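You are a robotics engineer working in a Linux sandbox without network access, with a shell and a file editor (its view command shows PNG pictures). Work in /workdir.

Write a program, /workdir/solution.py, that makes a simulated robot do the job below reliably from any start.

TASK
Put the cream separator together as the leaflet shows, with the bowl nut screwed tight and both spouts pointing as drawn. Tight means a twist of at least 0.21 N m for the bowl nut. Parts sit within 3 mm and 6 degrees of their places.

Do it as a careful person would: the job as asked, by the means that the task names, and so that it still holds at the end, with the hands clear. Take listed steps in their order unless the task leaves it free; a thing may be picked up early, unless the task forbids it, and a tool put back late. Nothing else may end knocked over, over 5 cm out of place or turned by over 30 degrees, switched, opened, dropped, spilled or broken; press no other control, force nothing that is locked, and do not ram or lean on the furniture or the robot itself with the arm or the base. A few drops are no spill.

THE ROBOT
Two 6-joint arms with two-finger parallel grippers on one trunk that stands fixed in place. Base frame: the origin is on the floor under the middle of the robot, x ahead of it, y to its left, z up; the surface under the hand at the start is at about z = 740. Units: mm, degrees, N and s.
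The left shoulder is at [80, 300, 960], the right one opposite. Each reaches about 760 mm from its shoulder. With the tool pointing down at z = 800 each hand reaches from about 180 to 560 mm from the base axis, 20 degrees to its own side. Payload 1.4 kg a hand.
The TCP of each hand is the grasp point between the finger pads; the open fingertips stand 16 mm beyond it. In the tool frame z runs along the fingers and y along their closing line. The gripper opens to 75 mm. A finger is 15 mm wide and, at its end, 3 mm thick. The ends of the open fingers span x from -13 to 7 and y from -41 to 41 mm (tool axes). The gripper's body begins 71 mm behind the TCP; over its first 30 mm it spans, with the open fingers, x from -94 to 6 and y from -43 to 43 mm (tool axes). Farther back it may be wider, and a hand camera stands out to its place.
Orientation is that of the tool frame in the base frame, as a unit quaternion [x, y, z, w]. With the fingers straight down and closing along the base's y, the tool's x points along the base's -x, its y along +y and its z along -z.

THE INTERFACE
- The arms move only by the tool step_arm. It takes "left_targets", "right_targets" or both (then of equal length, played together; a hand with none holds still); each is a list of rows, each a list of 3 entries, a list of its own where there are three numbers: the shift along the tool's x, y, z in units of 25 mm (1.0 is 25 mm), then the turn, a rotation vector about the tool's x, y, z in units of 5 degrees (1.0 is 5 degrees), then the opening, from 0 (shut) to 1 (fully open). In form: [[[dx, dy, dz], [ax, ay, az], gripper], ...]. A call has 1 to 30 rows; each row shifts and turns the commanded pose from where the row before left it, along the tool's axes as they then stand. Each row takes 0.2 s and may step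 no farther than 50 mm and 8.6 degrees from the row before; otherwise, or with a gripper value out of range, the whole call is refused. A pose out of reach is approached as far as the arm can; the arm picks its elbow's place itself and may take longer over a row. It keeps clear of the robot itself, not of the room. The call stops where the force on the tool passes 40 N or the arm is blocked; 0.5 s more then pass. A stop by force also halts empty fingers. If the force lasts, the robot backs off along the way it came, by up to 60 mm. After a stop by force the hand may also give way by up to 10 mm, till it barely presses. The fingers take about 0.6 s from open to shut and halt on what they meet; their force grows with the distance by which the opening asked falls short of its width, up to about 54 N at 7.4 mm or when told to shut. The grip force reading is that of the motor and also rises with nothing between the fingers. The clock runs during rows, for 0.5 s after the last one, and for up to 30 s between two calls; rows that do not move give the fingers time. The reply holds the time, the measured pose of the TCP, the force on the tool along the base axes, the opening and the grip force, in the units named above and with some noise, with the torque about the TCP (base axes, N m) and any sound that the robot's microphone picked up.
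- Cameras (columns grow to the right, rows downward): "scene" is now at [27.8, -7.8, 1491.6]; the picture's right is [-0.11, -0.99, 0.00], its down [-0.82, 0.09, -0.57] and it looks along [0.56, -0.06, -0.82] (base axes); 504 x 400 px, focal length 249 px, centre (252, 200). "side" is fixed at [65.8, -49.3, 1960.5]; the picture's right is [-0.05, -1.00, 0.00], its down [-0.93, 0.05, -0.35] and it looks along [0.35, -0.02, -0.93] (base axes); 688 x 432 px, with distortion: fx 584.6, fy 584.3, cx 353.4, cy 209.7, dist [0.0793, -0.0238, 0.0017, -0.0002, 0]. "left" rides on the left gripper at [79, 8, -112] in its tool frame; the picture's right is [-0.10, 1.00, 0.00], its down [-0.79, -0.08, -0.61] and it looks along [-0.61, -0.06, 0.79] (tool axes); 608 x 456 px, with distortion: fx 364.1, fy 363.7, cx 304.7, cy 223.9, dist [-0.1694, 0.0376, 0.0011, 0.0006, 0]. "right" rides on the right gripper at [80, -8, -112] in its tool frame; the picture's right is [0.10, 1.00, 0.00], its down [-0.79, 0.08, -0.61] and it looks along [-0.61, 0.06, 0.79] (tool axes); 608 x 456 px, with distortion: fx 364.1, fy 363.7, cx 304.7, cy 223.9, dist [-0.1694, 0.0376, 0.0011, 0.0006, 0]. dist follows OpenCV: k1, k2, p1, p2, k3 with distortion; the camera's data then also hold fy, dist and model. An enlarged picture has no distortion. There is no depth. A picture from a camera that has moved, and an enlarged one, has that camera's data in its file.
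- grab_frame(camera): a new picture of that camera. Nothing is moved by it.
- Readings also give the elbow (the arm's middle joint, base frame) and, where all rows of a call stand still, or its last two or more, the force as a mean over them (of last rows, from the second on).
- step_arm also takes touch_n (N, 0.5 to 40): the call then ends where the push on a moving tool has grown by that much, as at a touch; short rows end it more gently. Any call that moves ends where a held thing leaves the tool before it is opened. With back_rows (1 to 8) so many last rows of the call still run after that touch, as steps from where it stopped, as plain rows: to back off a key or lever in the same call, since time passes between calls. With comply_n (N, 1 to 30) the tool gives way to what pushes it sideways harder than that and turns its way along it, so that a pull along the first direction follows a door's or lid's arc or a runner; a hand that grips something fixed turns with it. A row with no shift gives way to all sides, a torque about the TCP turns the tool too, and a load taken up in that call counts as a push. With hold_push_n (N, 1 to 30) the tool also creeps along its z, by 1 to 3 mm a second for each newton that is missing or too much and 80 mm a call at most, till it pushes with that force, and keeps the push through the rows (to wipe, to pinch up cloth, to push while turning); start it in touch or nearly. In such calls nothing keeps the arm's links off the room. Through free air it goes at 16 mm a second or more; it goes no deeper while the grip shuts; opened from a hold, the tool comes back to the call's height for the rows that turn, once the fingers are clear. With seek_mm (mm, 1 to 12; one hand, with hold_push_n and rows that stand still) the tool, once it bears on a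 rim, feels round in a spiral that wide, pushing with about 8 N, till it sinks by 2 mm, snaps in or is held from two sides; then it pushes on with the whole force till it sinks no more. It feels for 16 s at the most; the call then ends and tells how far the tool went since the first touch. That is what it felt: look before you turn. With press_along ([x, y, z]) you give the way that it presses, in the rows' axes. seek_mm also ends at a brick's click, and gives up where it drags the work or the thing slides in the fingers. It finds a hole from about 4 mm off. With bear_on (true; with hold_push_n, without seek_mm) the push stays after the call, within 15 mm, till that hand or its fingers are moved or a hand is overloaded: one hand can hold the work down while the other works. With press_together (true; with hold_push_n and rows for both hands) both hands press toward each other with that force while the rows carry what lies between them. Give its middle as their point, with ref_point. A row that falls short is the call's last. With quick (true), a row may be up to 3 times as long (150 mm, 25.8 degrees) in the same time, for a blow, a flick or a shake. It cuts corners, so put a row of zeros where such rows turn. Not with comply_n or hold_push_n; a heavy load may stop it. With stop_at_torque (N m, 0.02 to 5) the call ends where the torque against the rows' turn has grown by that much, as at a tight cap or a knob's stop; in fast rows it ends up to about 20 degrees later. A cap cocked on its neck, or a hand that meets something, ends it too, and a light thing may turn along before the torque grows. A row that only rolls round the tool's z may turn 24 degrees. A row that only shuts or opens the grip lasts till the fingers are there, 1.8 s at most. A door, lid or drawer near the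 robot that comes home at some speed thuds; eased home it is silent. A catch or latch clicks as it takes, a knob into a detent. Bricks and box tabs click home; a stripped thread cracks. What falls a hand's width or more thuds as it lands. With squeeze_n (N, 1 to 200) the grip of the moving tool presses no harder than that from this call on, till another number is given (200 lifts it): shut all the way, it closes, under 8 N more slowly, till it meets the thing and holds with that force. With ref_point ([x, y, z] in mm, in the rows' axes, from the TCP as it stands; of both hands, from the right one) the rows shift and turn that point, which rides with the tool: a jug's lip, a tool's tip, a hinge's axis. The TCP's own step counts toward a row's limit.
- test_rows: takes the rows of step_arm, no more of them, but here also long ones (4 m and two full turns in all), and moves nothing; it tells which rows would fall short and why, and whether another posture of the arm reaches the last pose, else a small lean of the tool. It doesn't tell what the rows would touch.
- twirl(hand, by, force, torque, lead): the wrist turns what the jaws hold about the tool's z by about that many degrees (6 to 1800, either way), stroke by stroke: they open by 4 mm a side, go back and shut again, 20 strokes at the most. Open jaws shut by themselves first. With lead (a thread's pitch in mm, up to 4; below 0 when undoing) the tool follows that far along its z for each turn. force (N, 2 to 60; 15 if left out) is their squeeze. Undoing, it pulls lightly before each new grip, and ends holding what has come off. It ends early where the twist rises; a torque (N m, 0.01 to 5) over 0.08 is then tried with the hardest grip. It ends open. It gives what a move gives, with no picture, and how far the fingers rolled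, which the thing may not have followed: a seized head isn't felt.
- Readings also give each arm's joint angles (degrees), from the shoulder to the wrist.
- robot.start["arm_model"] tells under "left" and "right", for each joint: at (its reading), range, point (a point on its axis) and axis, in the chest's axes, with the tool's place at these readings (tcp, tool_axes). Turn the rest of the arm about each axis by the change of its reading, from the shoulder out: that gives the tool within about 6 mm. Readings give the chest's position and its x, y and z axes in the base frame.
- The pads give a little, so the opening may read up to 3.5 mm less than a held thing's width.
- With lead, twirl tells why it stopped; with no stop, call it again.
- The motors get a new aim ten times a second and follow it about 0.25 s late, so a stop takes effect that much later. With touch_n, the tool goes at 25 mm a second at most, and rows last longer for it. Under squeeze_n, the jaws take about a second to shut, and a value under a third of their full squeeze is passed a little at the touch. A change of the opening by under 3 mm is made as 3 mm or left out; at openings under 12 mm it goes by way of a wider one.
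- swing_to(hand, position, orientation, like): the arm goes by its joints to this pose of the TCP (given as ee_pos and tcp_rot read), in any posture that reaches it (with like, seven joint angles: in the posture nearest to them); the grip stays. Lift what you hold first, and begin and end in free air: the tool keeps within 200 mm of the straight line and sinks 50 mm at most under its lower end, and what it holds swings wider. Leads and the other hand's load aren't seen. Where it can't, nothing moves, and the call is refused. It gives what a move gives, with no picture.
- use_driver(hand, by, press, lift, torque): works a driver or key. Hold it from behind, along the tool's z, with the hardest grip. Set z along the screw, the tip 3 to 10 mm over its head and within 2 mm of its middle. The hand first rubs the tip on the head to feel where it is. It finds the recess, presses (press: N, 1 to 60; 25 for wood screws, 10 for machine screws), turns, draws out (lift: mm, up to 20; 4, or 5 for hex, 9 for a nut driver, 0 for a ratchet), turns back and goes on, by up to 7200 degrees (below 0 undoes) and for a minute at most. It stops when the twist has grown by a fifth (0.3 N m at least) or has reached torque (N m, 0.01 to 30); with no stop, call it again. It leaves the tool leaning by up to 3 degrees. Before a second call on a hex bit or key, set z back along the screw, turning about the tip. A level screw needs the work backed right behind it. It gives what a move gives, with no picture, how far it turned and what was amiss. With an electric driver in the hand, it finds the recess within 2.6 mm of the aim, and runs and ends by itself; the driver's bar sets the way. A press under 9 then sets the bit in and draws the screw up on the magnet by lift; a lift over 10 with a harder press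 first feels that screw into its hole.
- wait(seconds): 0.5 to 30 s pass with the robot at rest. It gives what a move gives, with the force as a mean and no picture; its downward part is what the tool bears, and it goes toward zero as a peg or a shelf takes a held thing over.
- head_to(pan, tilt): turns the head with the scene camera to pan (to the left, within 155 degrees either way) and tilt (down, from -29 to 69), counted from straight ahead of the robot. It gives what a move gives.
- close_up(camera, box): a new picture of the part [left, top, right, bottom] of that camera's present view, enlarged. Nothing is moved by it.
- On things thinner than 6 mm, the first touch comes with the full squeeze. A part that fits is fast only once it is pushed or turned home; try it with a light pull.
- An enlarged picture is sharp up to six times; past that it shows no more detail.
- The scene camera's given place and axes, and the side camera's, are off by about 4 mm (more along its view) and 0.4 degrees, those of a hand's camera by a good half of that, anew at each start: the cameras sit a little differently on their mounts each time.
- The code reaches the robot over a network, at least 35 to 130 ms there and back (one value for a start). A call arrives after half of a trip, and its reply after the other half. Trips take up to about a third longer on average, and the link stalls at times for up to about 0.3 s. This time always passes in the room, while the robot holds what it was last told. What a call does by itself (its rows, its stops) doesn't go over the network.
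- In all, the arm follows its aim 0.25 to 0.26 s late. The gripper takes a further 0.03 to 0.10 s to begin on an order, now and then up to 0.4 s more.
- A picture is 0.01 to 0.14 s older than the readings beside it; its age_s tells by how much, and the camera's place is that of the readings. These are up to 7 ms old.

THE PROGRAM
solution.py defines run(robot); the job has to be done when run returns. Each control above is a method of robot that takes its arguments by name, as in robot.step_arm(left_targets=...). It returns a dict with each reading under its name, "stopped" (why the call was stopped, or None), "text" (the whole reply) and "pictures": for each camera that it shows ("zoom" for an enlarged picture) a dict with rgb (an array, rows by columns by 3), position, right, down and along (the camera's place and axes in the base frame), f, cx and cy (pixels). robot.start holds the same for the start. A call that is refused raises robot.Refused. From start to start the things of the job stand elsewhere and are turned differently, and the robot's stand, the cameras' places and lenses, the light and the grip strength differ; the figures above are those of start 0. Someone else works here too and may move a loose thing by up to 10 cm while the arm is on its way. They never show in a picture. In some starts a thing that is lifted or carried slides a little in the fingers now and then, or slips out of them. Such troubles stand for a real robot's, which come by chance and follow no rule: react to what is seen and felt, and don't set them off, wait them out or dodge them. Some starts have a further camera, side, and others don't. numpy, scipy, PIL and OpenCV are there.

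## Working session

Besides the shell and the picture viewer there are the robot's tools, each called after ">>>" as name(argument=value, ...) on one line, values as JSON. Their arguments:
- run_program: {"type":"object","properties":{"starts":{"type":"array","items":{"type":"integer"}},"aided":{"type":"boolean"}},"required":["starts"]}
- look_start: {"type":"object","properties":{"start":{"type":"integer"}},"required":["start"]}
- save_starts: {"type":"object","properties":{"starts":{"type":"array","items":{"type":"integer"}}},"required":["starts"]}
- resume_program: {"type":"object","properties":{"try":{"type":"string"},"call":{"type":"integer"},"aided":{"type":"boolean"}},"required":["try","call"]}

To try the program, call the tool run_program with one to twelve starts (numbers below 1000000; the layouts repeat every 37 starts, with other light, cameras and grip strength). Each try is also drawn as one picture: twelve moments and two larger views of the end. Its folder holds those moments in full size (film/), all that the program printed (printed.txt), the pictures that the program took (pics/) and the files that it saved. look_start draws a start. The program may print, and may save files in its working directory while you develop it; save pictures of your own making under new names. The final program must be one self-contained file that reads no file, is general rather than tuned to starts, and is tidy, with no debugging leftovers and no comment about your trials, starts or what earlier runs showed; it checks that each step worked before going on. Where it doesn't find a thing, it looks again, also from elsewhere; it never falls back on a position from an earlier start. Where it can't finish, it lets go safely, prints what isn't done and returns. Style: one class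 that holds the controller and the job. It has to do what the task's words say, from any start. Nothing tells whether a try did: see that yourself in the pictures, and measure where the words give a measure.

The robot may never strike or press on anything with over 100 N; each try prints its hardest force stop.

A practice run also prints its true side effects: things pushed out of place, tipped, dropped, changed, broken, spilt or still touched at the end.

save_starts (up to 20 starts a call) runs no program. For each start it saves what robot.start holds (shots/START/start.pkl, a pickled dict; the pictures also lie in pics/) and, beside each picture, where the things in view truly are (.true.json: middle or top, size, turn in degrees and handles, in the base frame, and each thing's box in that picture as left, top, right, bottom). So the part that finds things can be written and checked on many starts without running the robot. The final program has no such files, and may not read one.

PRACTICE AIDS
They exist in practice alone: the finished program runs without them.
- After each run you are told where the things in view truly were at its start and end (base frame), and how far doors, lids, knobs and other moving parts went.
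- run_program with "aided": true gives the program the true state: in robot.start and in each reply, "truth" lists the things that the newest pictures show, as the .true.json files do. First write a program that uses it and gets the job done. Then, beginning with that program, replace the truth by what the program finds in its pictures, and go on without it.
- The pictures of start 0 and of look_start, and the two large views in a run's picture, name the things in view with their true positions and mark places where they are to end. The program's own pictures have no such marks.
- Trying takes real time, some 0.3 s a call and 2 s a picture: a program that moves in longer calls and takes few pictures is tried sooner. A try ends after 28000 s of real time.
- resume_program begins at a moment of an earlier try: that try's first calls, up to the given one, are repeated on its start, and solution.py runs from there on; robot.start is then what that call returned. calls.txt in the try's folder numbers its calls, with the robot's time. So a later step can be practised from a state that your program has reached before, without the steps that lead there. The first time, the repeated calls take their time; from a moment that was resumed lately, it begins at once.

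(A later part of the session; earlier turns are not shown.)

```bash
cd /workdir; ls; ls src dev; wc -l src/*.py dev/mot.py; cat dev/build.sh; cat src/a_geo.py
```

```text
dev
mont.py
pics
runs
shots
solution.py
src
start0
t.py
v
dev:
b.sh
ba.py
build.sh
cal0.py
core0.py
dry.py
e1.py
e2.py
e3.py
e4.py
e5.py
e6.py
e7.py
e8.py
fitk.py
keep.pkl
kin.py
mot.py
prof.py
sfm.py
sfm_005_start0.pkl
sfm_005_start2.pkl
sfm_005_start3.pkl
sol.py
sv.py
t.py
util.py
x.npy

src:
a_geo.py
b_shapes.py
c_pics.py
e_see.py
  167 src/a_geo.py
  172 src/b_shapes.py
  115 src/c_pics.py
  220 src/e_see.py
   95 dev/mot.py
  769 total
cat /workdir/src/[a-z]_*.py > /workdir/dev/sol.py
"""Put the cream separator together.

Both arms are calibrated from pictures of the parts. Each part is then measured,
gripped, measured again in the hand, lowered to its seat and checked there.
Units are mm, degrees, N and s; poses are 4 x 4 matrices in the base frame.
"""
from itertools import product
from types import SimpleNamespace as Record

import cv2
import numpy as np
from numpy.linalg import inv, norm
from scipy.spatial import ConvexHull
from scipy.spatial.transform import Rotation

# ------------------------------------------------------------------ geometry

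UP = np.array([0.0, 0.0, 1.0])


def rot(vector):
    return cv2.Rodrigues(np.radians(np.asarray(vector, float)))[0]


def rotvec(matrix):
    return Rotation.from_matrix(matrix[:3, :3]).as_rotvec(degrees=True)


def pose(position=(0, 0, 0), turn=(0, 0, 0)):
    matrix = np.eye(4)
    matrix[:3, :3] = turn if np.ndim(turn) == 2 else rot(turn)
    matrix[:3, 3] = position
    return matrix


def nudge(change):
    """The pose of a six-vector: a turn, then a shift."""
    return pose(change[3:], change[:3])


def apply(matrix, points):
    return np.asarray(points) @ matrix[:3, :3].T + matrix[:3, 3]


def raised(matrix, height):
    return pose(height * UP) @ matrix


def swung(matrix, centre, angle):
    """A pose turned about the vertical through a centre."""
    return pose(centre, angle * UP) @ pose(-np.asarray(centre)) @ matrix


def blend(start, end, share):
    turn = rot(share * rotvec(end @ inv(start))) @ start[:3, :3]
    return pose(start[:3, 3] + share * (end - start)[:3, 3], turn)


def unit(vectors):
    return vectors / np.maximum(norm(vectors, axis=-1, keepdims=True), 1e-9)


def bearing(vector):
    return np.degrees(np.arctan2(vector[1], vector[0]))


def lean(matrix):
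    return np.degrees(np.arccos(np.clip(matrix[2, 2], -1, 1)))


def wrap(angle):
    return (angle + 180) % 360 - 180


def local_twists(matrix):
    """World twists (columns) of small turns and shifts along a pose's own axes."""
    axes = matrix[:3, :3].T
    spin = np.radians(axes)
    return np.block([[spin, np.cross(matrix[:3, 3], spin)], [np.zeros((3, 3)), axes]]).T


# ------------------------------------------------------------------ the arms

HANDS = ("left", "right")
OTHER = {"left": "right", "right": "left"}
SHOULDER = {"left": np.array([60.0, 300, 960]), "right": np.array([60.0, -300, 960])}
JOINT_SIGN = {"left": np.array([-1, 1, 1, 1, 1, 1]), "right": np.array([1, 1, 1, 1, -1, -1])}
JOINT_ZERO = np.array([0, 0, 90, 90, 90, 0])
JOINT_LOW = np.array([-140, -80, -84, -170, -80, -112])
JOINT_HIGH = np.array([140, 112, 80, -5, 80, 112])
STICTION = np.array([0.08, 0.55, 0.25, 0.15, 0.2, 0.15])
FLEX = np.array([0, 0.035, 0.035, 0.2, 0.7, 0.3])
BACKLASH = np.array([-0.13, -0.03, 0, -0.015, -0.03, -0.03])
LINKS = [(0, 0, 0), (20, 0, 0), (0, 0, 264), (245, 0, 60), (0, 0, -74), (0, 0, 0)]
AXES = np.eye(3)[[2, 1, 1, 1, 0, 2]]
MASSES = np.array([0, 1.4, 1.0, 0.45, 0.4, 0.8])
MASS_CENTRES = np.array([(0, 0, 0), (0, 0, 130), (120, 0, 55), (0, 0, -50), (0, 0, -10), (-10, 0, -80)])
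FLANGE_TO_TOOL = pose((-44, 0, -166.3), (0, 180, 0))
MOUNT = {"left": pose((79.15, 7.35, -111.49), (-28.43, -31.35, 91.72)),
         "right": pose((79.5, -7.71, -112.14), (-30.57, -27.7, 81.08))}
PARK = {"left": np.array([75.0, -10, 10, -25, 0, 0]), "right": np.array([-75.0, -10, 10, -25, 0, 0])}
SPAN = 75.0


def chain(hand, angles):
    """The frames of the six joints and of the tool."""
    frames = [pose(SHOULDER[hand])]
    for link, axis, angle in zip(LINKS, AXES, angles):
        frames.append(frames[-1] @ pose(link, axis * angle))
    return np.array(frames[1:] + [frames[-1] @ FLANGE_TO_TOOL])


def forward(hand, angles):
    return chain(hand, angles)[-1]


def inverse(hand, tool):
    """The elbow-up joint angles for a tool pose, or None beyond reach."""
    flange = tool @ inv(FLANGE_TO_TOOL)
    wrist = flange[:3, 3] - SHOULDER[hand]
    swing = bearing(wrist)
    turn = rot(-swing * UP) @ flange[:3, :3]
    pitch = np.arctan2(turn[0, 2], turn[2, 2])
    out, rise = norm(wrist[:2]) - 20 + 74 * np.sin(pitch), wrist[2] + 74 * np.cos(pitch)
    upper, fore, reach = 264, np.hypot(245, 60), np.hypot(out, rise)
    if not 30 < reach < upper + fore - 0.2:
        return None
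    lift = np.arctan2(out, rise) - np.arccos((upper**2 + reach**2 - fore**2) / (2 * upper * reach))
    elbow = np.arcsin((upper**2 + fore**2 - reach**2) / (2 * upper * fore)) + np.arctan2(60, 245)
    side, roll = -np.arcsin(np.clip(turn[1, 2], -1, 1)), np.arctan2(turn[1, 0], turn[1, 1])
    return np.r_[swing, np.degrees([lift, elbow, pitch - lift - elbow, side, roll])]


def joint_twists(frames):
    """World twists (columns) of one degree at each joint."""
    spin = np.radians(np.einsum("jab,jb->ja", frames[:6, :3, :3], AXES))
    return np.c_[spin, np.cross(frames[:6, :3, 3], spin)].T


def jacobian(frames, point):
    """Turn (degrees) and shift of a point on the tool for one degree at each joint."""
    twists = joint_twists(frames)
    return np.r_[np.degrees(twists[:3]), twists[3:] + np.cross(twists[:3].T, point).T]


def gravity(frames):
    """The torque of the arm's weight about each joint (N m)."""
    centres = np.einsum("jab,jb->ja", frames[:6, :3, :3], MASS_CENTRES) + frames[:6, :3, 3]
    twists = np.degrees(joint_twists(frames))
    rise = twists[5, :, None] + np.outer(twists[0], centres[:, 1]) - np.outer(twists[1], centres[:, 0])
    return -9.81e-3 * np.triu(rise) @ MASSES


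def read_joints(reply, hand):
    """Joint angles, refined by the finer reading of the tool's pose."""
    angles = (np.delete(reply[hand + "_joint angles"], 2) - JOINT_ZERO) * JOINT_SIGN[hand]
    tool = pose(reply[hand + "_ee_pos"], Rotation.from_quat(reply[hand + "_tcp_rot"]).as_matrix())
    frames = chain(hand, angles)
    error = np.r_[rotvec(tool @ inv(frames[-1])), (tool - frames[-1])[:3, 3]]
    slope = jacobian(frames, tool[:3, 3])
    weighted = slope.T / np.repeat([0.06, 0.08], 3) ** 2
    return angles + np.linalg.solve(weighted @ slope + np.eye(6) / 0.035**2, weighted @ error)


def slanted(position, heading, tilt):
    """The tool pointing down, with its tip swung out by a tilt toward a heading."""
    return pose(position, rot(heading * UP) @ rot((0, 180 - tilt, 0)))
```

```bash
cd /workdir; cat src/b_shapes.py src/c_pics.py
```

```text
# ------------------------------------------------------------------ shapes

TABLE = 740.0
BOARD, PEG, RING_REST, SOCKET = TABLE + 12, TABLE + 23, TABLE + 9, TABLE + 16
PEGS = np.array([(x, y, 0) for x in (-41, 41) for y in (123, 41, -41, -123)])


def box(x, y, z):
    return np.array(list(product(x, y, z)), float)


def polyline(*points):
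    return list(zip(points, points[1:]))


def rectangle(x, y, z):
    return polyline((x[0], y[0], z), (x[1], y[0], z), (x[1], y[1], z), (x[0], y[1], z), (x[0], y[0], z))


def shape(colour, profile=(), smooth=(), lines=(), blocks=()):
    """A turned profile (radius, height), with straight edges and convex blocks added.

    The profile runs anticlockwise; its corners listed in smooth show no edge.
    """
    profile = np.array(profile, float).reshape(-1, 2)
    corners = np.vstack([np.c_[side * profile[:, 0], 0 * profile[:, 0], profile[:, 1]] for side in (1, -1)] + list(blocks))
    middle = (corners.min(0) + corners.max(0)) / 2
    return Record(colour=colour, profile=profile, smooth=smooth, lines=np.array(lines, float).reshape(-1, 2, 3),
                  blocks=blocks, hulls=[np.unique(ConvexHull(block).equations.round(5), axis=0) for block in blocks],
                  middle=middle, bound=norm(corners - middle, axis=1).max(),
                  radius=profile[:, 0].max(initial=0), height=corners[:, 2].max())


def cup(height, inside):
    """The profile of the parts that stack on the base's rim."""
    return [(47, 0), (49, 0), (52, 3), (52, 6.5), (56, 6.5), (56, height), (53.6, height), (52.6, height - 1.5)] + inside


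def spout(colour, height, inside, root, tip):
    """A cup with a channel along x, whose floor and rim heights are given at its root and tip."""
    lines, blocks = [], [np.r_[box([54], (-11, 11), (root[0], root[0] + 2)), box([121], (-11, 11), (tip[0], tip[0] + 2))]]
    for side in (1, -1):
        lines += polyline((56, 11 * side, root[1]), (122, 11 * side, tip[1]), (120, 11 * side, tip[0]), (56, 11 * side, root[0]))
        lines += polyline((56, 8.5 * side, root[1]), (122, 8.5 * side, tip[1]))
        blocks.append(np.r_[box([54], (8.6 * side, 10.9 * side), root), box([120], (8.6 * side, 10.9 * side), tip)])
    return shape(colour, cup(height, inside), lines=lines, blocks=blocks)


def finger(side):
    """A finger, with its pad in the plane y = 0."""
    mirror = np.array([1, side, 1])
    tip, waist = box((-4.5, 6.5), (0, 3), [15]), box((-33, 6.5), (1, 7.5), [-13])
    knee, root = box((-62, 6.5), (2, 17), [-37]), box((-94, 6.5), (3, 24), (-53, -70))
    lines = polyline((6.5, 2.9, 12), (6.5, 7.2, -11)) + polyline((6.5, 9.4, -18), (6.5, 21, -46))
    lines += polyline((-6.5, 0.1, 13), (-19, 0.5, 0)) + polyline((-22, 0.6, -3), (-44, 1.4, -24))
    lines += polyline((6.5, 0.6, 15), (6.5, 2, 15)) + polyline((5, 0, 15), (-3, 0, 15))
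    return shape("black", lines=np.array(lines) * mirror,
                 blocks=[np.r_[a, b] * mirror for a, b in polyline(tip, waist, knee, root)])


SHAPES = {
    "base": shape("red", [(0, 0), (72, 9), (57.2, 100), (57, 111.5), (54, 111.5), (52.5, 109.5), (52.5, 99.5), (12, 99.6),
                          (12, 105.8), (6.5, 105.8), (6.5, 113), (2.7, 120), (0, 120)],
                  lines=rectangle((-76, 76), (-76, 76), 8), blocks=[box((-75, 75), (-75, 75), (0, 7.5))]),
    "bottom": shape("steel", [(0, 0), (35, 0), (35, 10.2), (33.8, 10.2), (32.5, 8), (32.5, 4), (11, 4), (11, 16.3), (7, 16.3),
                              (7, 64), (7, 77.5), (5.3, 79.7), (0, 79.7)], smooth=(9,)),
    "ring": shape("black", [(27.2, 0), (30.3, 0), (31, 0.7), (31, 3.3), (30.3, 4), (27.2, 4), (26.5, 3.3), (26.5, 0.7), (27.2, 0)],
                  smooth=(0, 1, 4, 5, 8)),
    "cone": shape("white", [(22, 0), (24, 0.3), (15.3, 8), (10.6, 8), (10.6, 35.1), (8.3, 38.8), (7.4, 38.8), (7.4, 6), (22, 0)],
                  smooth=(0, 7, 8)),
    "disc": shape("steel", [(24, 0), (26, 0.6), (15.5, 9.8), (10.9, 9.8), (10.9, 8), (15, 8), (24, 0)], smooth=(0, 4, 5, 6)),
    "neck": shape("brass", [(24, 0), (26, 0.6), (15.5, 9.8), (13.6, 9.8), (13.6, 20.6), (10.9, 20.6), (10.9, 8), (15, 8), (24, 0)],
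                  smooth=(0, 7, 8)),
    "hood": shape("steel", [(29, 0), (31.3, 0), (31.4, 34.2), (17.5, 46.6), (17.5, 58.3), (7.3, 58.5), (7.3, 55), (15, 55), (15, 45),
                            (29, 33), (29, 0)], smooth=(6, 7, 8, 9, 10)),
    "nut": shape("brass", [(7.2, 0), (15.8, 0.3), (15.9, 10.5), (14.8, 11.6), (7.2, 11.6), (7.2, 0)], smooth=(0, 5)),
    "milk": spout("blue", 58.5, [(52.6, 41), (24, 53.6), (24, 51), (47, 40), (47, 0)], (38, 54), (28, 42)),
    "cream": spout("yellow", 33.5, [(52.6, 15.6), (21.5, 19.2), (21.5, 17), (47, 13), (47, 0)], (13, 29), (3, 17)),
    "chamber": shape("white", cup(42.6, [(52.6, 9.3), (34, 9.3), (34, 18.5), (31, 18.5), (31, 9.3), (4.4, 9.3), (4.4, 6), (47, 6),
                                         (47, 0)])),
    "float": shape("orange", [(0, 0), (26.4, 0), (29, 2.6), (29, 9.6), (26, 12.7), (7, 12.7), (7, 24.7), (6, 25.7), (0, 25.7)]),
    "tank": shape("steel", [(47, 0), (49, 0), (52, 3), (52, 6.5), (57, 6.5), (73, 18), (83, 36), (87.5, 58), (88, 84), (85.5, 84),
                            (85, 58), (80.5, 37), (71, 20), (55, 10), (8.5, 10), (8.5, 30), (6.2, 30), (6.2, 6), (47, 6), (47, 0)],
                  smooth=(5, 6, 7, 10, 11, 12, 13)),
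    "plug": shape("green", [(0, 0), (3.5, 0), (5.5, 4), (5.5, 18), (10, 18), (10, 19.5), (4.5, 23), (4.5, 67.6), (9, 71.5), (9, 88.5),
                            (7.5, 90), (0, 90)]),
    "peg": shape(None, [(12.5, 0), (12.5, 19), (9.2, 19), (9.2, 23.5), (7.5, 25), (0, 25)]),
    "rack": shape(None, [(12, 12), (12, 34), (6.5, 34), (6.5, 12)], blocks=[box((-80, 80), (-162, 162), (0, 12))]),
    "rest": shape(None, lines=rectangle((-38, 38), (9, 17), 9) + rectangle((-38, 38), (-17, -9), 9),
                  blocks=[box((-38, 38), (-17, 17), (0, 8.8))]),
    "finger+": finger(1),
    "finger-": finger(-1),
    "palm": shape(None, blocks=[box((-94, 6.5), (-43, 43), (-64, -100))]),
}


def outline(form, eye, step):
    """Points, tangents and surface normals along a shape's edges and its silhouette from an eye."""
    rows = [np.zeros((0, 9))]
    sides = np.diff(form.profile, axis=0)
    normals = unit(sides[:, ::-1] * (1, -1))
    facing = np.arctan2(eye[1], eye[0])

    def turned(angle, *sections):
        return [np.c_[r * np.cos(angle), r * np.sin(angle), z + 0 * angle] for r, z in sections]

    for i, corner in enumerate(form.profile):
        if corner[0] > 1 and i not in form.smooth:
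            angle = facing + np.linspace(0, 2 * np.pi, int(np.clip(2 * np.pi * corner[0] / step, 10, 120)), endpoint=False)
            point, normal = turned(angle, corner, unit(normals[max(i - 1, 0):i + 1].sum(0)))
            rows.append(np.c_[point, -np.sin(angle), np.cos(angle), 0 * angle, normal])
    for corner, side, normal in zip(form.profile, sides, normals):
        if normal[0] > 0.01 and norm(side) > 2.5:
            cosine = (corner[0] - normal[1] * (eye[2] - corner[1]) / normal[0]) / max(norm(eye[:2]), 1e-6)
            if abs(cosine) < 1:
                count = int(max(1, 1.5 * norm(side) / step))
                section = corner + np.outer(np.tile(np.arange(count) + 0.5, 2) / count, side)
                angle = facing + np.arccos(cosine) * np.repeat((1, -1), count)
                rows.append(np.hstack(turned(angle, section.T, unit(side), normal)))
    for start, end in form.lines:
        count = int(max(1, norm(end - start) / step))
        point = start + np.outer((np.arange(count) + 0.5) / count, end - start)
        rows.append(np.c_[point, np.tile(unit(end - start), (count, 1)), 15 * unit(eye - point)])
    return np.split(np.vstack(rows), 3, axis=1)


def surface(form, count):
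    """Points spread evenly over the turned surface, just outside it."""
    sides = np.diff(form.profile, axis=0)
    area = np.r_[0, np.cumsum(norm(sides, axis=1) * (form.profile[1:, 0] + form.profile[:-1, 0]))]
    along = np.interp((np.arange(count) + 0.5) / count * area[-1], area, np.arange(len(area)))
    index = along.astype(int)
    r, z = (form.profile[index] + sides[index] * (along % 1)[:, None] + 0.2 * unit(sides[index, ::-1] * (1, -1))).T
    angle = 2.39996 * np.arange(count)
    return np.c_[r * np.cos(angle), r * np.sin(angle), z]


def hides(form, eye, points):
    """Which points a shape hides from an eye, all in the shape's frame."""
    hidden = np.zeros(len(points), bool)
    rays = unit(eye - points)
    near = np.flatnonzero(norm(np.cross(form.middle - points, rays), axis=1) < form.bound + 1)
    if len(near) and len(form.profile):
        (px, py, pz), (dx, dy, dz) = points[near].T[..., None], rays[near].T[..., None]
        (r0, z0), (dr, rise) = form.profile[:-1].T, np.diff(form.profile, axis=0).T
        rise = np.where(abs(rise) < 0.01, 0.01, rise)
        radius, growth = r0 + dr / rise * (pz - z0), dr / rise * dz
        a, b, c = dx**2 + dy**2 - growth**2, px * dx + py * dy - radius * growth, px**2 + py**2 - radius**2
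        square = b * b - a * c
        for sign in (1, -1):
            way = (sign * np.sqrt(abs(square)) - b) / (a + 1e-12)
            hidden[near] |= ((square > 0) & (way > 0.05) & (abs((pz + way * dz - z0) / rise - 0.5) <= 0.5)
                             & (way < norm(eye - points[near], axis=1)[:, None])).any(1)
    for hull in form.hulls if len(near) else ():
        here, there = points[near] @ hull[:, :3].T + hull[:, 3], hull[:, :3] @ eye + hull[:, 3]
        way = here / (here - there + 1e-12)
        hidden[near] |= np.where(here > there, way, 0).max(1, initial=0) < np.where(here < there, way, 1).min(1, initial=1)
    return hidden


def distance(form, points):
    """The distance of points from a shape's surface; at its blocks a lower bound."""
    gaps = [(points @ hull[:, :3].T + hull[:, 3]).max(1) for hull in form.hulls]
    if len(form.profile):
        (r0, z0), (dr, dz) = form.profile[:-1].T, np.diff(form.profile, axis=0).T
        r, z = np.hypot(points[:, :1], points[:, 1:2]) - r0, points[:, 2:] - z0
        share = np.clip((r * dr + z * dz) / (dr**2 + dz**2), 0, 1)
        inside = (((z >= 0) != (z >= dz)) & ((z * dr - r * dz) * dz > 0)).sum(1) % 2
        gaps.append(np.hypot(r - share * dr, z - share * dz).min(1) * (1 - 2 * inside))
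    return np.min(gaps, axis=0)


# ------------------------------------------------------------------ pictures

# Brightness, redness and yellowness against the table's wood: the middle and the spread.
COLOURS = {
    "red": ((-0.7, 0.65, -0.15), (0.7, 0.35, 0.4)),
    "orange": ((-0.2, 0.5, 0.4), (0.6, 0.25, 0.45)),
    "yellow": ((-0.2, -0.03, 0.55), (0.6, 0.15, 0.35)),
    "brass": ((-0.2, 0.1, 0.9), (0.9, 0.3, 0.6)),
    "green": ((-0.5, -0.6, -0.5), (0.7, 0.3, 0.4)),
    "blue": ((-0.6, -0.55, -0.95), (0.8, 0.35, 0.45)),
    "white": ((0.2, -0.17, -0.4), (0.6, 0.13, 0.22)),
    "steel": ((0.0, -0.17, -0.42), (0.9, 0.15, 0.27)),
    "black": ((-1.7, -0.15, -0.45), (0.8, 0.4, 0.5)),
}


def unknown(spread):
    """Quantities to be estimated, with their prior spread about zero."""
    return Record(value=np.zeros(len(spread)), spread=np.maximum(spread, 1e-3))


def body(kind, anchor, spread=(0, 0, 0, 15, 15, 0), hand=None):
    """A thing whose pose is anchor, a fitted change, then offset; in a hand, counted from its tool."""
    return Record(kind=kind, form=SHAPES[kind], anchor=anchor, change=unknown(spread), offset=np.eye(4), hand=hand)


def placed(thing):
    return thing.anchor @ nudge(thing.change.value) @ thing.offset


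def spot(thing):
    return placed(thing)[:3, 3]


def without(things, *others):
    return [thing for thing in things if not any(thing is other for other in others)]


def grid(*ranges):
    return np.stack(np.meshgrid(*ranges, indexing="ij"), -1).reshape(-1, len(ranges)).astype(float)


def steps(reach, step):
    return np.arange(-int(reach / step), int(reach / step) + 1) * step


def project(lens, points):
    depth = np.maximum(points[..., 2], 1)
    x, y = points[..., 0] / depth, points[..., 1] / depth
    if lens.get("dist") is not None:
        k1, k2, p1, p2, k3 = map(float, lens["dist"])
        square = np.minimum(x * x + y * y, 2)
        gain = 1 + square * (k1 + square * (k2 + square * k3)) + 2 * p1 * y + 2 * p2 * x
        x, y = x * gain + p2 * square, y * gain + p1 * square
    return np.stack([x * lens["f"] + lens["cx"] - 0.5, y * lens.get("fy", lens["f"]) + lens["cy"] - 0.5], -1)


def in_picture(lens, points, border=4):
    pixels = project(lens, points)
    size = np.array(lens["rgb"].shape[1::-1])
    return (points[..., 2] > 30) & (pixels > border).all(-1) & (pixels < size - 1 - border).all(-1)


def across(lens, to_camera, points, tangents):
    """The pixels of edge points and the edges' normals in the picture."""
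    pixels = project(lens, apply(to_camera, points))
    along = unit(project(lens, apply(to_camera, points + 0.01 * tangents)) - pixels)
    return pixels, along[:, ::-1] * (1, -1)


def sample(image, pixels):
    pixels = pixels.astype(np.float32, copy=False)
    return np.concatenate([cv2.remap(image, pixels[i:i + 30000], None, cv2.INTER_LINEAR) for i in range(0, len(pixels), 30000)])


def tones(rgb, floor):
    """Logarithmic brightness, redness and yellowness; the floor damps the grain of dark pixels."""
    logs = np.log(cv2.GaussianBlur(rgb.astype(np.float32), (0, 0), 0.7) + floor)
    return logs @ np.float32([[1 / 3, 1, 0.5], [1 / 3, -1, 0.5], [1 / 3, 0, -1]])


def edge_field(view, blur):
    """Edge strength and direction, as a vector at twice the edge's angle."""
    if blur not in view.fields:
        gx, gy = (cv2.Sobel(view.image, -1, *order, scale=0.25) for order in ((1, 0), (0, 1)))
        xx, yy, xy = (np.einsum("ijk,ijk->ij", a, b) for a, b in ((gx, gx), (gy, gy), (gx, gy)))
        field = np.dstack([xx - yy, 2 * xy]) / (xx + yy + 0.12**2)[..., None]
        view.fields[blur] = cv2.GaussianBlur(field, (0, 0), blur) * float(np.hypot(1, 0.7 * blur))
    return view.fields[blur]


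def colour_field(view, colour):
    if colour not in view.fields:
        middle, spread = np.float32(COLOURS[colour])
        excess = (tones(view.lens["rgb"], 12) - view.wood - middle) / spread
        view.fields[colour] = 1 / (1 + np.einsum("ijk,ijk->ij", excess, excess) ** 3)
    return view.fields[colour]


def find_edges(image, pixels, normals, reach):
    """The offsets and strengths of the four strongest edges along each normal."""
    line = np.arange(-reach - 2, reach + 3)
    spots = pixels[:, None] + line[:, None] * normals[:, None]
    limit = np.array(image.shape[1::-1]) - 1
    strip = np.array([sample(image, np.clip(spots + k * normals[:, None, ::-1] * (1, -1), 0, limit)) for k in range(-2, 3)])
    mean = strip.mean(0)
    slope = norm(mean[:, 2:] - mean[:, :-2], axis=2)
    crossing = norm(strip[3] - strip[1], axis=2)[:, 2:-2]
    before, here, after = slope[:, :-2], slope[:, 1:-1], slope[:, 2:]
    peak = (here > before) & (here >= after) & (here > 0.035) & (crossing < 0.6 * here + 0.02)
    offset = line[2:-2] + peak * 0.5 * (before - after) / np.minimum(before - 2 * here + after, -1e-9)
    best = np.argsort(-here * peak, axis=1)[:, :4]
    return np.take_along_axis(offset, best, 1), np.take_along_axis(here * peak, best, 1)
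```

```bash
cd /workdir; cat src/e_see.py; cat dev/mot.py; cat dev/cal0.py
```

```text
class Assembler:
    """The controller of both arms and the job."""

    def __init__(self, robot):
        self.robot = robot
        self.reply = robot.start
        self.lenses = dict(robot.start["pictures"])
        self.wood = {}
        self.things = []
        self.base = None
        self.scene_error = unknown([0.4] * 3 + [4, 4, 8])
        self.arms = {}
        for hand in HANDS:
            angles = read_joints(self.reply, hand)
            self.arms[hand] = Record(
                angles=angles, command=angles.copy(), play=np.zeros(6), lash=np.zeros(6), opening=SPAN,
                zero=unknown([0.7, 0.7, 0.7, 3.5, 3.5, 3.5]), sag=unknown([0, 0.01, 0.01, 0.08, 0.2, 0.1]),
                root=unknown([0.6, 0.6, 0.1, 14, 10, 8]), mount=unknown([0.25] * 3 + [2, 2, 4]), slack=self.fresh_slack(),
                grip=[body(kind, np.eye(4), np.zeros(6), hand) for kind in ("finger+", "finger-", "palm")])

    # -------------------------------------------------------------- frames
    # Each comes with its terms: the unknowns it depends on, and their world twists.

    @staticmethod
    def fresh_slack():
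        """The part of the joints' errors that changes from one posture to the next."""
        return unknown([0.05, 0.04, 0.04, 0.06, 0.06, 0.06])

    def posture(self, hand):
        arm = self.arms[hand]
        return Record(angles=arm.angles + BACKLASH * arm.lash, load=gravity(chain(hand, arm.angles)),
                      slack=arm.slack, opening=self.reply[hand + "_opening"])

    def root(self, hand):
        return pose(SHOULDER[hand]) @ nudge(self.arms[hand].root.value) @ pose(-SHOULDER[hand])

    def tool_frame(self, hand, posture):
        arm = self.arms[hand]
        angles = posture.angles + arm.zero.value + (FLEX + arm.sag.value) * posture.load + posture.slack.value
        frames = self.root(hand) @ chain(hand, angles)
        twists = joint_twists(frames)
        return frames[-1], [(arm.zero, twists), (arm.sag, twists * posture.load), (posture.slack, twists),
                            (arm.root, local_twists(pose(SHOULDER[hand])))]

    def tool(self, hand):
        return self.tool_frame(hand, self.posture(hand))[0]

    def mount(self, hand):
        return MOUNT[hand] @ nudge(self.arms[hand].mount.value)

    def camera_frame(self, view):
        """The camera's pose, the terms of its mount and those of the arm that carries it."""
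        if view.camera == "scene":
            left, _, right = np.linalg.svd(np.c_[view.lens["right"], view.lens["down"], view.lens["along"]])
            camera = pose(view.lens["position"], left @ right) @ nudge(self.scene_error.value)
            return camera, [(self.scene_error, local_twists(camera))], []
        tool, terms = self.tool_frame(view.camera, view.posture)
        camera = tool @ self.mount(view.camera)
        return camera, [(self.arms[view.camera].mount, local_twists(camera))], terms

    def seen_from(self, view, camera, thing):
        """A thing's pose in the frame of a camera."""
        if thing.hand is None:
            return inv(camera) @ placed(thing)
        slide = {"finger+": 0.5, "finger-": -0.5}.get(thing.kind, 0) * view.posture.opening
        return inv(self.mount(thing.hand)) @ pose((0, slide, 0)) @ placed(thing)

    # -------------------------------------------------------------- looking

    def view_of(self, camera, lens):
        return Record(camera=camera, lens=lens, image=tones(lens["rgb"], 60), fields={}, marks=[], wood=self.wood.get(camera),
                      posture=self.posture(camera) if camera in HANDS else None)

    def wide_view(self, camera):
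        """A whole picture; the table's wood in it is the reference for colours."""
        self.lenses[camera] = self.robot.grab_frame(camera=camera)["pictures"][camera]
        view = self.view_of(camera, self.lenses[camera])
        eye = self.camera_frame(view)[0]
        table = apply(inv(eye), grid(range(300, 700, 16), range(-500, 500, 16), [TABLE]))
        table = table[self.visible(view, eye, table)]
        if len(table) > 60 or view.wood is None:
            pixels = project(view.lens, table) if len(table) else grid(range(0, 400, 9), range(0, 150, 9))
            view.wood = self.wood[camera] = np.median(sample(tones(view.lens["rgb"], 12), pixels[None])[0], axis=0)
        return view

    def close_view(self, camera, centre, radius):
        """An enlarged picture of a ball in space."""
        lens = self.lenses[camera]
        eye = self.camera_frame(Record(camera=camera, lens=lens, posture=camera in HANDS and self.posture(camera)))[0]
        point = apply(inv(eye), centre)
        size = np.array(lens["rgb"].shape[1::-1])
        half = size * np.clip(radius * lens["f"] / max(point[2], 1) / size[1], 1 / 11, 0.48)
        middle = np.clip(project(lens, point), half, size - half)
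        reply = self.robot.close_up(camera=camera, box=np.r_[middle - half, middle + half].round().astype(int).tolist())
        return self.view_of(camera, reply["pictures"]["zoom"])

    def table_view(self):
        """One sharp picture of the whole table, joined from enlarged pictures of the scene camera."""
        wide = self.wide_view("scene")
        lens, size = wide.lens, np.array(wide.lens["rgb"].shape[1::-1])
        corners = project(lens, apply(inv(self.camera_frame(wide)[0]), box((170, 800), (-680, 680), (TABLE, TABLE + 60))))
        low, high = np.maximum(corners.min(0), 0).astype(int), np.minimum(corners.max(0), size).astype(int)
        gain = 900 / lens["f"]
        joined = dict(lens, f=900.0, fy=900.0, dist=None, cx=float((lens["cx"] - low[0]) * gain), cy=float((lens["cy"] - low[1]) * gain))
        joined["rgb"] = np.zeros((*((high - low) * gain).astype(int)[::-1], 3), np.uint8)
        counts = np.ceil((high - low) * gain / size).astype(int)
        tile = (high - low) / counts
        for index in grid(*map(range, counts)):
            edges = np.r_[np.maximum(low + index * tile - 3, 0), np.minimum(low + (index + 1) * tile + 3, size)]
            zoom = self.robot.close_up(camera="scene", box=edges.astype(int).tolist())["pictures"]["zoom"]
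            scale = joined["f"] / zoom["f"]
            shift = [joined[c] - 0.5 - scale * (zoom[c] - 0.5) for c in ("cx", "cy")]
            cv2.warpAffine(zoom["rgb"], np.c_[scale * np.eye(2), shift], joined["rgb"].shape[1::-1], joined["rgb"],
                           cv2.INTER_LINEAR, cv2.BORDER_TRANSPARENT)
        return self.view_of("scene", joined)

    def visible(self, view, camera, points, thing=None):
        """Which points, given in the camera's frame, are in the picture and hidden by nothing."""
        shown = in_picture(view.lens, points)
        blockers = [other for other in without(self.things, thing) if other.hand in (None, view.camera)]
        blockers += without(self.arms[view.camera].grip, thing) if view.camera in HANDS else []
        if thing is not None and not thing.kind.startswith("finger"):
            blockers.append(thing)
        for other in blockers[::-1]:
            back = inv(self.seen_from(view, camera, other))
            shown[shown] = ~hides(other.form, back[:3, 3], apply(back, points[shown]))
        return shown

    def edges_of(self, view, camera, thing, count):
        """About so many points on a thing's edges, less the hidden ones."""
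        relative = self.seen_from(view, camera, thing)
        middle = apply(relative, thing.form.middle)
        scale = view.lens["f"] / max(middle[2], 40)
        if not in_picture(view.lens, middle, -thing.form.bound * scale):
            return None
        length = 2 * np.pi * np.delete(thing.form.profile[:, 0], thing.form.smooth).sum()
        points, tangents, normals = outline(thing.form, inv(relative)[:3, 3], max(length / count, 5 / scale))
        shown = self.visible(view, camera, apply(relative, points + 0.15 * normals), thing)
        return Record(thing=thing, points=points[shown], tangents=tangents[shown], scale=scale) if shown.sum() >= 8 else None

    # -------------------------------------------------------------- fitting

    def match(self, view, things, reach):
        """Note the picture's edges within a reach (mm) of the things' edges."""
        camera = self.camera_frame(view)[0]
        view.marks = [mark for mark in (self.edges_of(view, camera, thing, 450) for thing in things) if mark]
        for mark in view.marks:
            mark.pixels, mark.normals = across(view.lens, self.seen_from(view, camera, mark.thing), mark.points, mark.tangents)
            mark.offsets, mark.strengths = find_edges(view.image, mark.pixels, mark.normals, int(max(2, reach * mark.scale)))

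    def refine(self, views, free, width):
        """One robust least-squares step of the free unknowns; edges count within about a width (mm)."""
        ends = np.cumsum([len(block.value) for block in free])
        columns = {id(block): np.arange(end - len(block.value), end) for block, end in zip(free, ends)}
        matrix = np.diag(np.concatenate([block.spread**-2.0 for block in free]))
        pull = -matrix @ np.concatenate([block.value for block in free])
        for view in views:
            camera, mount_terms, arm_terms = self.camera_frame(view)
            for mark in view.marks:
                relative = self.seen_from(view, camera, mark.thing)
                points = apply(relative, mark.points)
                moved = ((project(view.lens, points + 0.01 * np.eye(4, 3)[:, None]) - mark.pixels) * mark.normals).sum(2)
                slope = (moved[:3] - moved[3]).T @ camera[:3, :3].T / 0.01
                misses, sigma = mark.offsets - moved[3, :, None], max(0.5, width * mark.scale)
                trust = mark.strengths / (mark.strengths + 0.12) / (1 + (misses / sigma) ** 2) ** 2
                miss = misses[np.arange(len(misses)), trust.argmax(1)]
                mark.hits = ((abs(misses) < max(1, 0.4 * mark.scale)) & (mark.strengths > 0)).any(1)
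                weight = trust.max(1) / (0.5**2 + (0.1 * mark.scale) ** 2) * min(1, 40 / len(miss))
                terms = [(block, -twists) for block, twists in mount_terms + ([] if mark.thing.hand else arm_terms)]
                terms.append((mark.thing.change, local_twists(camera @ relative @ inv(mark.thing.offset))))
                terms = [term for term in terms if id(term[0]) in columns]
                if terms:
                    index = np.concatenate([columns[id(block)] for block, _ in terms])
                    rows = np.c_[np.cross(apply(camera, points), slope), slope] @ np.hstack([twists for _, twists in terms])
                    matrix[np.ix_(index, index)] += rows.T @ (rows * weight[:, None])
                    pull[index] += rows.T @ (weight * miss)
        change = np.linalg.solve(matrix, pull)
        for block in free:
            block.value = block.value + change[columns[id(block)]]

    def fit(self, views, things, free, reach=4.0, earlier=()):
        """Fit unknowns to the things' edges in the views. Returns the share of edge points that were met."""
        for span, widths in ((reach, reach * np.array([0.7, 0.5, 0.35, 0.25])), (2, (1, 0.7, 0.5, 0.4, 0.3, 0.3))):
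            for view in views:
                self.match(view, [thing for thing in things if thing.hand in (None, view.camera)], span)
            for width in widths:
                self.refine([*views, *earlier], free, width)
        return self.agreement(views, things)

    @staticmethod
    def agreement(views, things):
        hits = [mark.hits for view in views for mark in view.marks if any(mark.thing is thing for thing in things)]
        return np.concatenate(hits).sum() / (sum(map(len, hits)) + 4) if hits else 0.0

    def likeness(self, view, thing, shifts, step, coloured=True):
        """How well the picture shows a thing at each shift (base axes) from its pose, for shifts a step apart."""
        camera = self.camera_frame(view)[0]
        relative, mark = self.seen_from(view, camera, thing), self.edges_of(view, camera, thing, 200)
        if mark is None:
            return np.zeros(len(shifts))
        shifts = np.float32(shifts @ camera[:3, :3])[:, None]
        score = np.ones(len(shifts))
        if coloured:
            skin = apply(relative, surface(thing.form, 90))
            skin = np.float32(skin[self.visible(view, camera, skin, thing)])
            if len(skin) < 4:
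                return np.zeros(len(shifts))
            score = sample(colour_field(view, thing.form.colour), project(view.lens, skin + shifts)).mean(1)
            score = np.sqrt(score) * (score > 0.2)
        likely = np.flatnonzero(score)
        nx, ny = across(view.lens, relative, mark.points, mark.tangents)[1].T
        wanted = np.float32(np.c_[nx * nx - ny * ny, 2 * nx * ny]).ravel() / (len(nx) + 4)
        field = edge_field(view, max(1, round(0.55 * step * mark.scale)))
        points = np.float32(apply(relative, mark.points))
        for start in range(0, len(likely), 2000):
            some = likely[start:start + 2000]
            score[some] *= sample(field, project(view.lens, points + shifts[some])).reshape(len(some), -1) @ wanted
        return score
import pickle
np.set_printoptions(precision=2,suppress=True,linewidth=200)
class Mot:
    def __init__(s,robot):
        s.robot=robot;s.reply=robot.start
        if 'left_ee_pos' not in s.reply:s.reply=robot.wait(seconds=.5)
        s.arms={h:Record(angles=read_joints(s.reply,h),lash=np.zeros(6),play=np.zeros(6),opening=s.reply[h+'_opening'] if s.reply[h+'_grip_force']<1 else 0) for h in HANDS}
        for h,a in s.arms.items():a.command=a.angles.copy()
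        s.cal={k:np.array(v) for k,v in CAL0.items()};s.f=open('log.txt','w');s.n=0
    def log(s,*a):print(*a,file=s.f,flush=True)
    def root(s,h):return pose(SHOULDER[h])@nudge(s.cal[h][12:])@pose(-SHOULDER[h])
    def tool(s,h):
        a=s.arms[h];return s.root(h)@forward(h,a.angles+s.cal[h][:6]+FLEX*gravity(chain(h,a.angles))+BACKLASH*a.lash)
    def solve(s,h,T):
        a=inverse(h,inv(s.root(h))@T);a=a-s.cal[h][:6];return a-FLEX*gravity(chain(h,a))
    def send(s,h,path,**k):
        arm=s.arms[h]
        for i in range(0,len(path),30):
            rows=[];before=arm.command;T=forward(h,before)
            for a in path[i:i+30]:
                N=forward(h,a);D=inv(T)@N;T=N;rows.append([(D[:3,3]/25).tolist(),(rotvec(D)/5).tolist(),float(min(1,arm.opening/SPAN))])
            s.reply=s.robot.step_arm(**{h+'_targets':rows},**k);arm.command=np.array(a)
            new=read_joints(s.reply,h);d=new-arm.angles;arm.angles=new
            arm.lash=np.clip(arm.lash+d/.2,-1,1)
            arm.play=np.where(abs(d)>.12,np.sign(d)*STICTION,np.clip(arm.play+arm.command-before-d,-STICTION,STICTION))
            if s.reply['stopped']:
                s.log('STOP',s.reply['stopped']);arm.command=new.copy();arm.play*=0;return False
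        return True
    def jmove(s,h,b,**k):
        a=s.arms[h].command;n=1
        if np.ndim(b)==2:b=s.solve(h,b)
        while 1:
            As=np.linspace(a,b,n+1);Ts=[forward(h,x) for x in As]
            if all(norm((B-A)[:3,3])<35 and norm(rotvec(inv(A)@B))<8 for A,B in zip(Ts,Ts[1:])):break
            n+=1
        return s.send(h,list(As[1:])+[b],**k)
    def line(s,h,T,step=8,**k):
        A=s.tool(h);n=int(max(norm((T-A)[:3,3])/step,norm(rotvec(T@inv(A)))/5))+1
        As=np.array([s.solve(h,blend(A,T,t)) for t in np.linspace(0,1,n+1)])
        return s.follow(h,As,**k)
    def follow(s,h,As,**k):
        arm=s.arms[h];base=arm.command-arm.play-As[0];play=arm.play;P=[]
        for a,b in zip(As,As[1:]):
            play=np.clip(play+(b-a)*8*STICTION,-STICTION,STICTION);P.append(base+b+play)
        return s.send(h,P,**k)
    def settle(s,h,T,pt=(0,0,0),tol=.7,n=10):
        arm=s.arms[h];hist=[]
        for i in range(n+1):
            A=s.tool(h);e=np.r_[rotvec(T@inv(A)),apply(T,pt)-apply(A,pt)];hist.append('%.1f/%.1f/%.1f'%(norm(e[3:5]),e[5],norm(e[:3])))
            if i==n or norm(e[3:5])<tol and abs(e[5])<1.5*tol and norm(e[:3])<1:break
            J=jacobian(chain(h,arm.angles),apply(forward(h,arm.angles),pt));W=np.array([1.5,1.5,1,1,1,.7]);J=J*W[:,None]
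            best=None
            for m in product((0,1),repeat=6):
                Jm=J*m;d=np.linalg.solve(Jm.T@Jm+.15*np.eye(6),Jm.T@(e*W));c=norm(Jm@d-e*W)**2+.15*d@d+.04*sum(m)+.08*np.sum(d*arm.play<0)
                if best is None or c<best[0]:best=c,d
            d=best[1];s.send(h,[arm.command+.8*d+(d!=0)*(np.sign(d)*STICTION-arm.play)])
        s.log('settle',h,' '.join(hist));return e
    def grip(s,h,w,force=None):
        s.arms[h].opening=w;s.send(h,[s.arms[h].command]*(3 if force else 1),**({'squeeze_n':force} if force else {}));s.log('grip',w,s.reply[h+'_opening'],s.reply[h+'_grip_force'])
    def cam(s,h,p=None):
        if h=='scene':
            p=s.nat('scene');u,_,v=np.linalg.svd(np.c_[p['right'],p['down'],p['along']]);return pose(p['position'],u@v)@nudge(s.cal[h])
        return s.tool(h)@MOUNT[h]@nudge(s.cal[h][6:12])
    def nat(s,h,c={}):
        if h not in c:c[h]=s.robot.grab_frame(camera=h)['pictures'][h]
        return c[h]
    def shot(s,h,X,rad,tag=''):
        p=s.nat(h);C=s.cam(h);Y=apply(inv(C),X);u,v=project(p,Y);H,W=p['rgb'].shape[:2];r=max(rad*p['f']/Y[2],H/12)
        q=s.robot.close_up(camera=h,box=[int(max(0,u-r*W/H)),int(max(0,v-r)),int(min(W,u+r*W/H)),int(min(H,v+r))])['pictures']['zoom']
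        s.n+=1;pickle.dump(dict(h=h,p=q,C=C,tools={k:s.tool(k) for k in HANDS},open={k:s.reply[k+'_opening'] for k in HANDS},tag=tag),open('s%03d.pkl'%s.n,'wb'))
def project(p,Y):
    x,y=Y[...,0]/Y[...,2],Y[...,1]/Y[...,2];k1,k2,p1,p2,k3=p.get('dist',np.zeros(5));r=x*x+y*y;s=1+r*(k1+r*(k2+r*k3))
    return np.stack([(x*s+2*p1*x*y+p2*(r+2*x*x))*p['f']+p['cx']-.5,(y*s+p1*(r+2*y*y)+2*p2*x*y)*p.get('fy',p['f'])+p['cy']-.5],-1)
STIFF=np.radians([80,80,80,10,10,10])
B=np.array([450.1,-120,740])
def hold(p,head,tilt,g=(1,0,8)):return slanted(p,head,tilt)@pose(-np.array(g))
class Ex(Mot):
    def push(m,h,F,pt):
        fr=chain(h,m.arms[h].angles);return -F*np.degrees(jacobian(fr,apply(fr[-1],pt))[5])/1000/STIFF
    def views(m,tag,X,r=60,cs=HANDS):
        for c in cs:m.shot(c,X,r,tag)
    def st(m,h,G,t):m.log(t,(m.tool(h)@G)[:3,3]-B,m.arms[h].command-m.arms[h].angles,m.reply[h+'_ft_force'],m.reply[h+'_ft_torque'][2],m.reply[h+'_opening'],*[l for l in m.reply['text'].split('\n') if 'sound' in l or 'hear' in l])
    def pick(m,h,name,P,gz,w,force,tilt,g=(1,0,8),side=0,dh=0,close=0,high=200):
        m.log('---',name);P=np.array(P,float);hd=bearing(P-SHOULDER[h])+dh
        T=hold(P+gz*UP,hd,tilt,g)@pose((0,side,0));m.arms[h].opening=w
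        hi=raised(T,high);v=(P-SHOULDER[h])*[1,1,0];hi[:3,3]-=unit(v)*max(0,norm(v)-480);m.jmove(h,hi);m.jmove(h,raised(T,40));m.settle(h,raised(T,40),g,2);m.line(h,T);m.settle(h,T,g);m.grip(h,close,force)
        G=inv(m.tool(h))@pose(P,hd*UP);G[1,3]-=apply(G,[0,side,gz])[1];m.shot(h,P+gz*UP,60+abs(side),name+' grip')
        m.line(h,raised(T,30),5);m.jmove(h,hi);return G
    def place(m,h,name,G,zin,zs,dh=0,cs=HANDS,r=60):
        at=lambda z,t=0:pose(B+z*UP,(bearing(B-SHOULDER[h])+dh+t)*UP)@inv(G)
        m.jmove(h,at(zin+12));m.line(h,at(zin));m.settle(h,at(zin),G[:3,3]);m.views(name+' hover',B+(zin+5)*UP,r,cs)
        for z in zs:m.line(h,at(z),3);m.st(h,G,z)
        m.views(name+' down',B+(z+15)*UP,r,cs[:1]);return at
    def leave(m,h,name,w,z=150,r=60,c='left',up=60):
        m.grip(h,w,200);m.line(h,m.tool(h)@pose((-10,0,-40)));m.jmove(h,raised(m.tool(h),up));m.shot(c,B+z*UP,r,name+' free')
CAL0={'left':[-.12,.26,.01,2.83,-.33,.16,-.07,.08,.01,-.67,-1.25,-3.93,.08,-.82,0,12.36,1.34,-2.83],'right':[.17,-.25,.02,-4.84,-.16,5.57,.27,-.08,-.04,-.43,-.18,-3.65,-.4,.17,0,-18.28,4.48,3.83],'scene':[-.09,-.12,.19,4.83,1.34,-12.11]}
```

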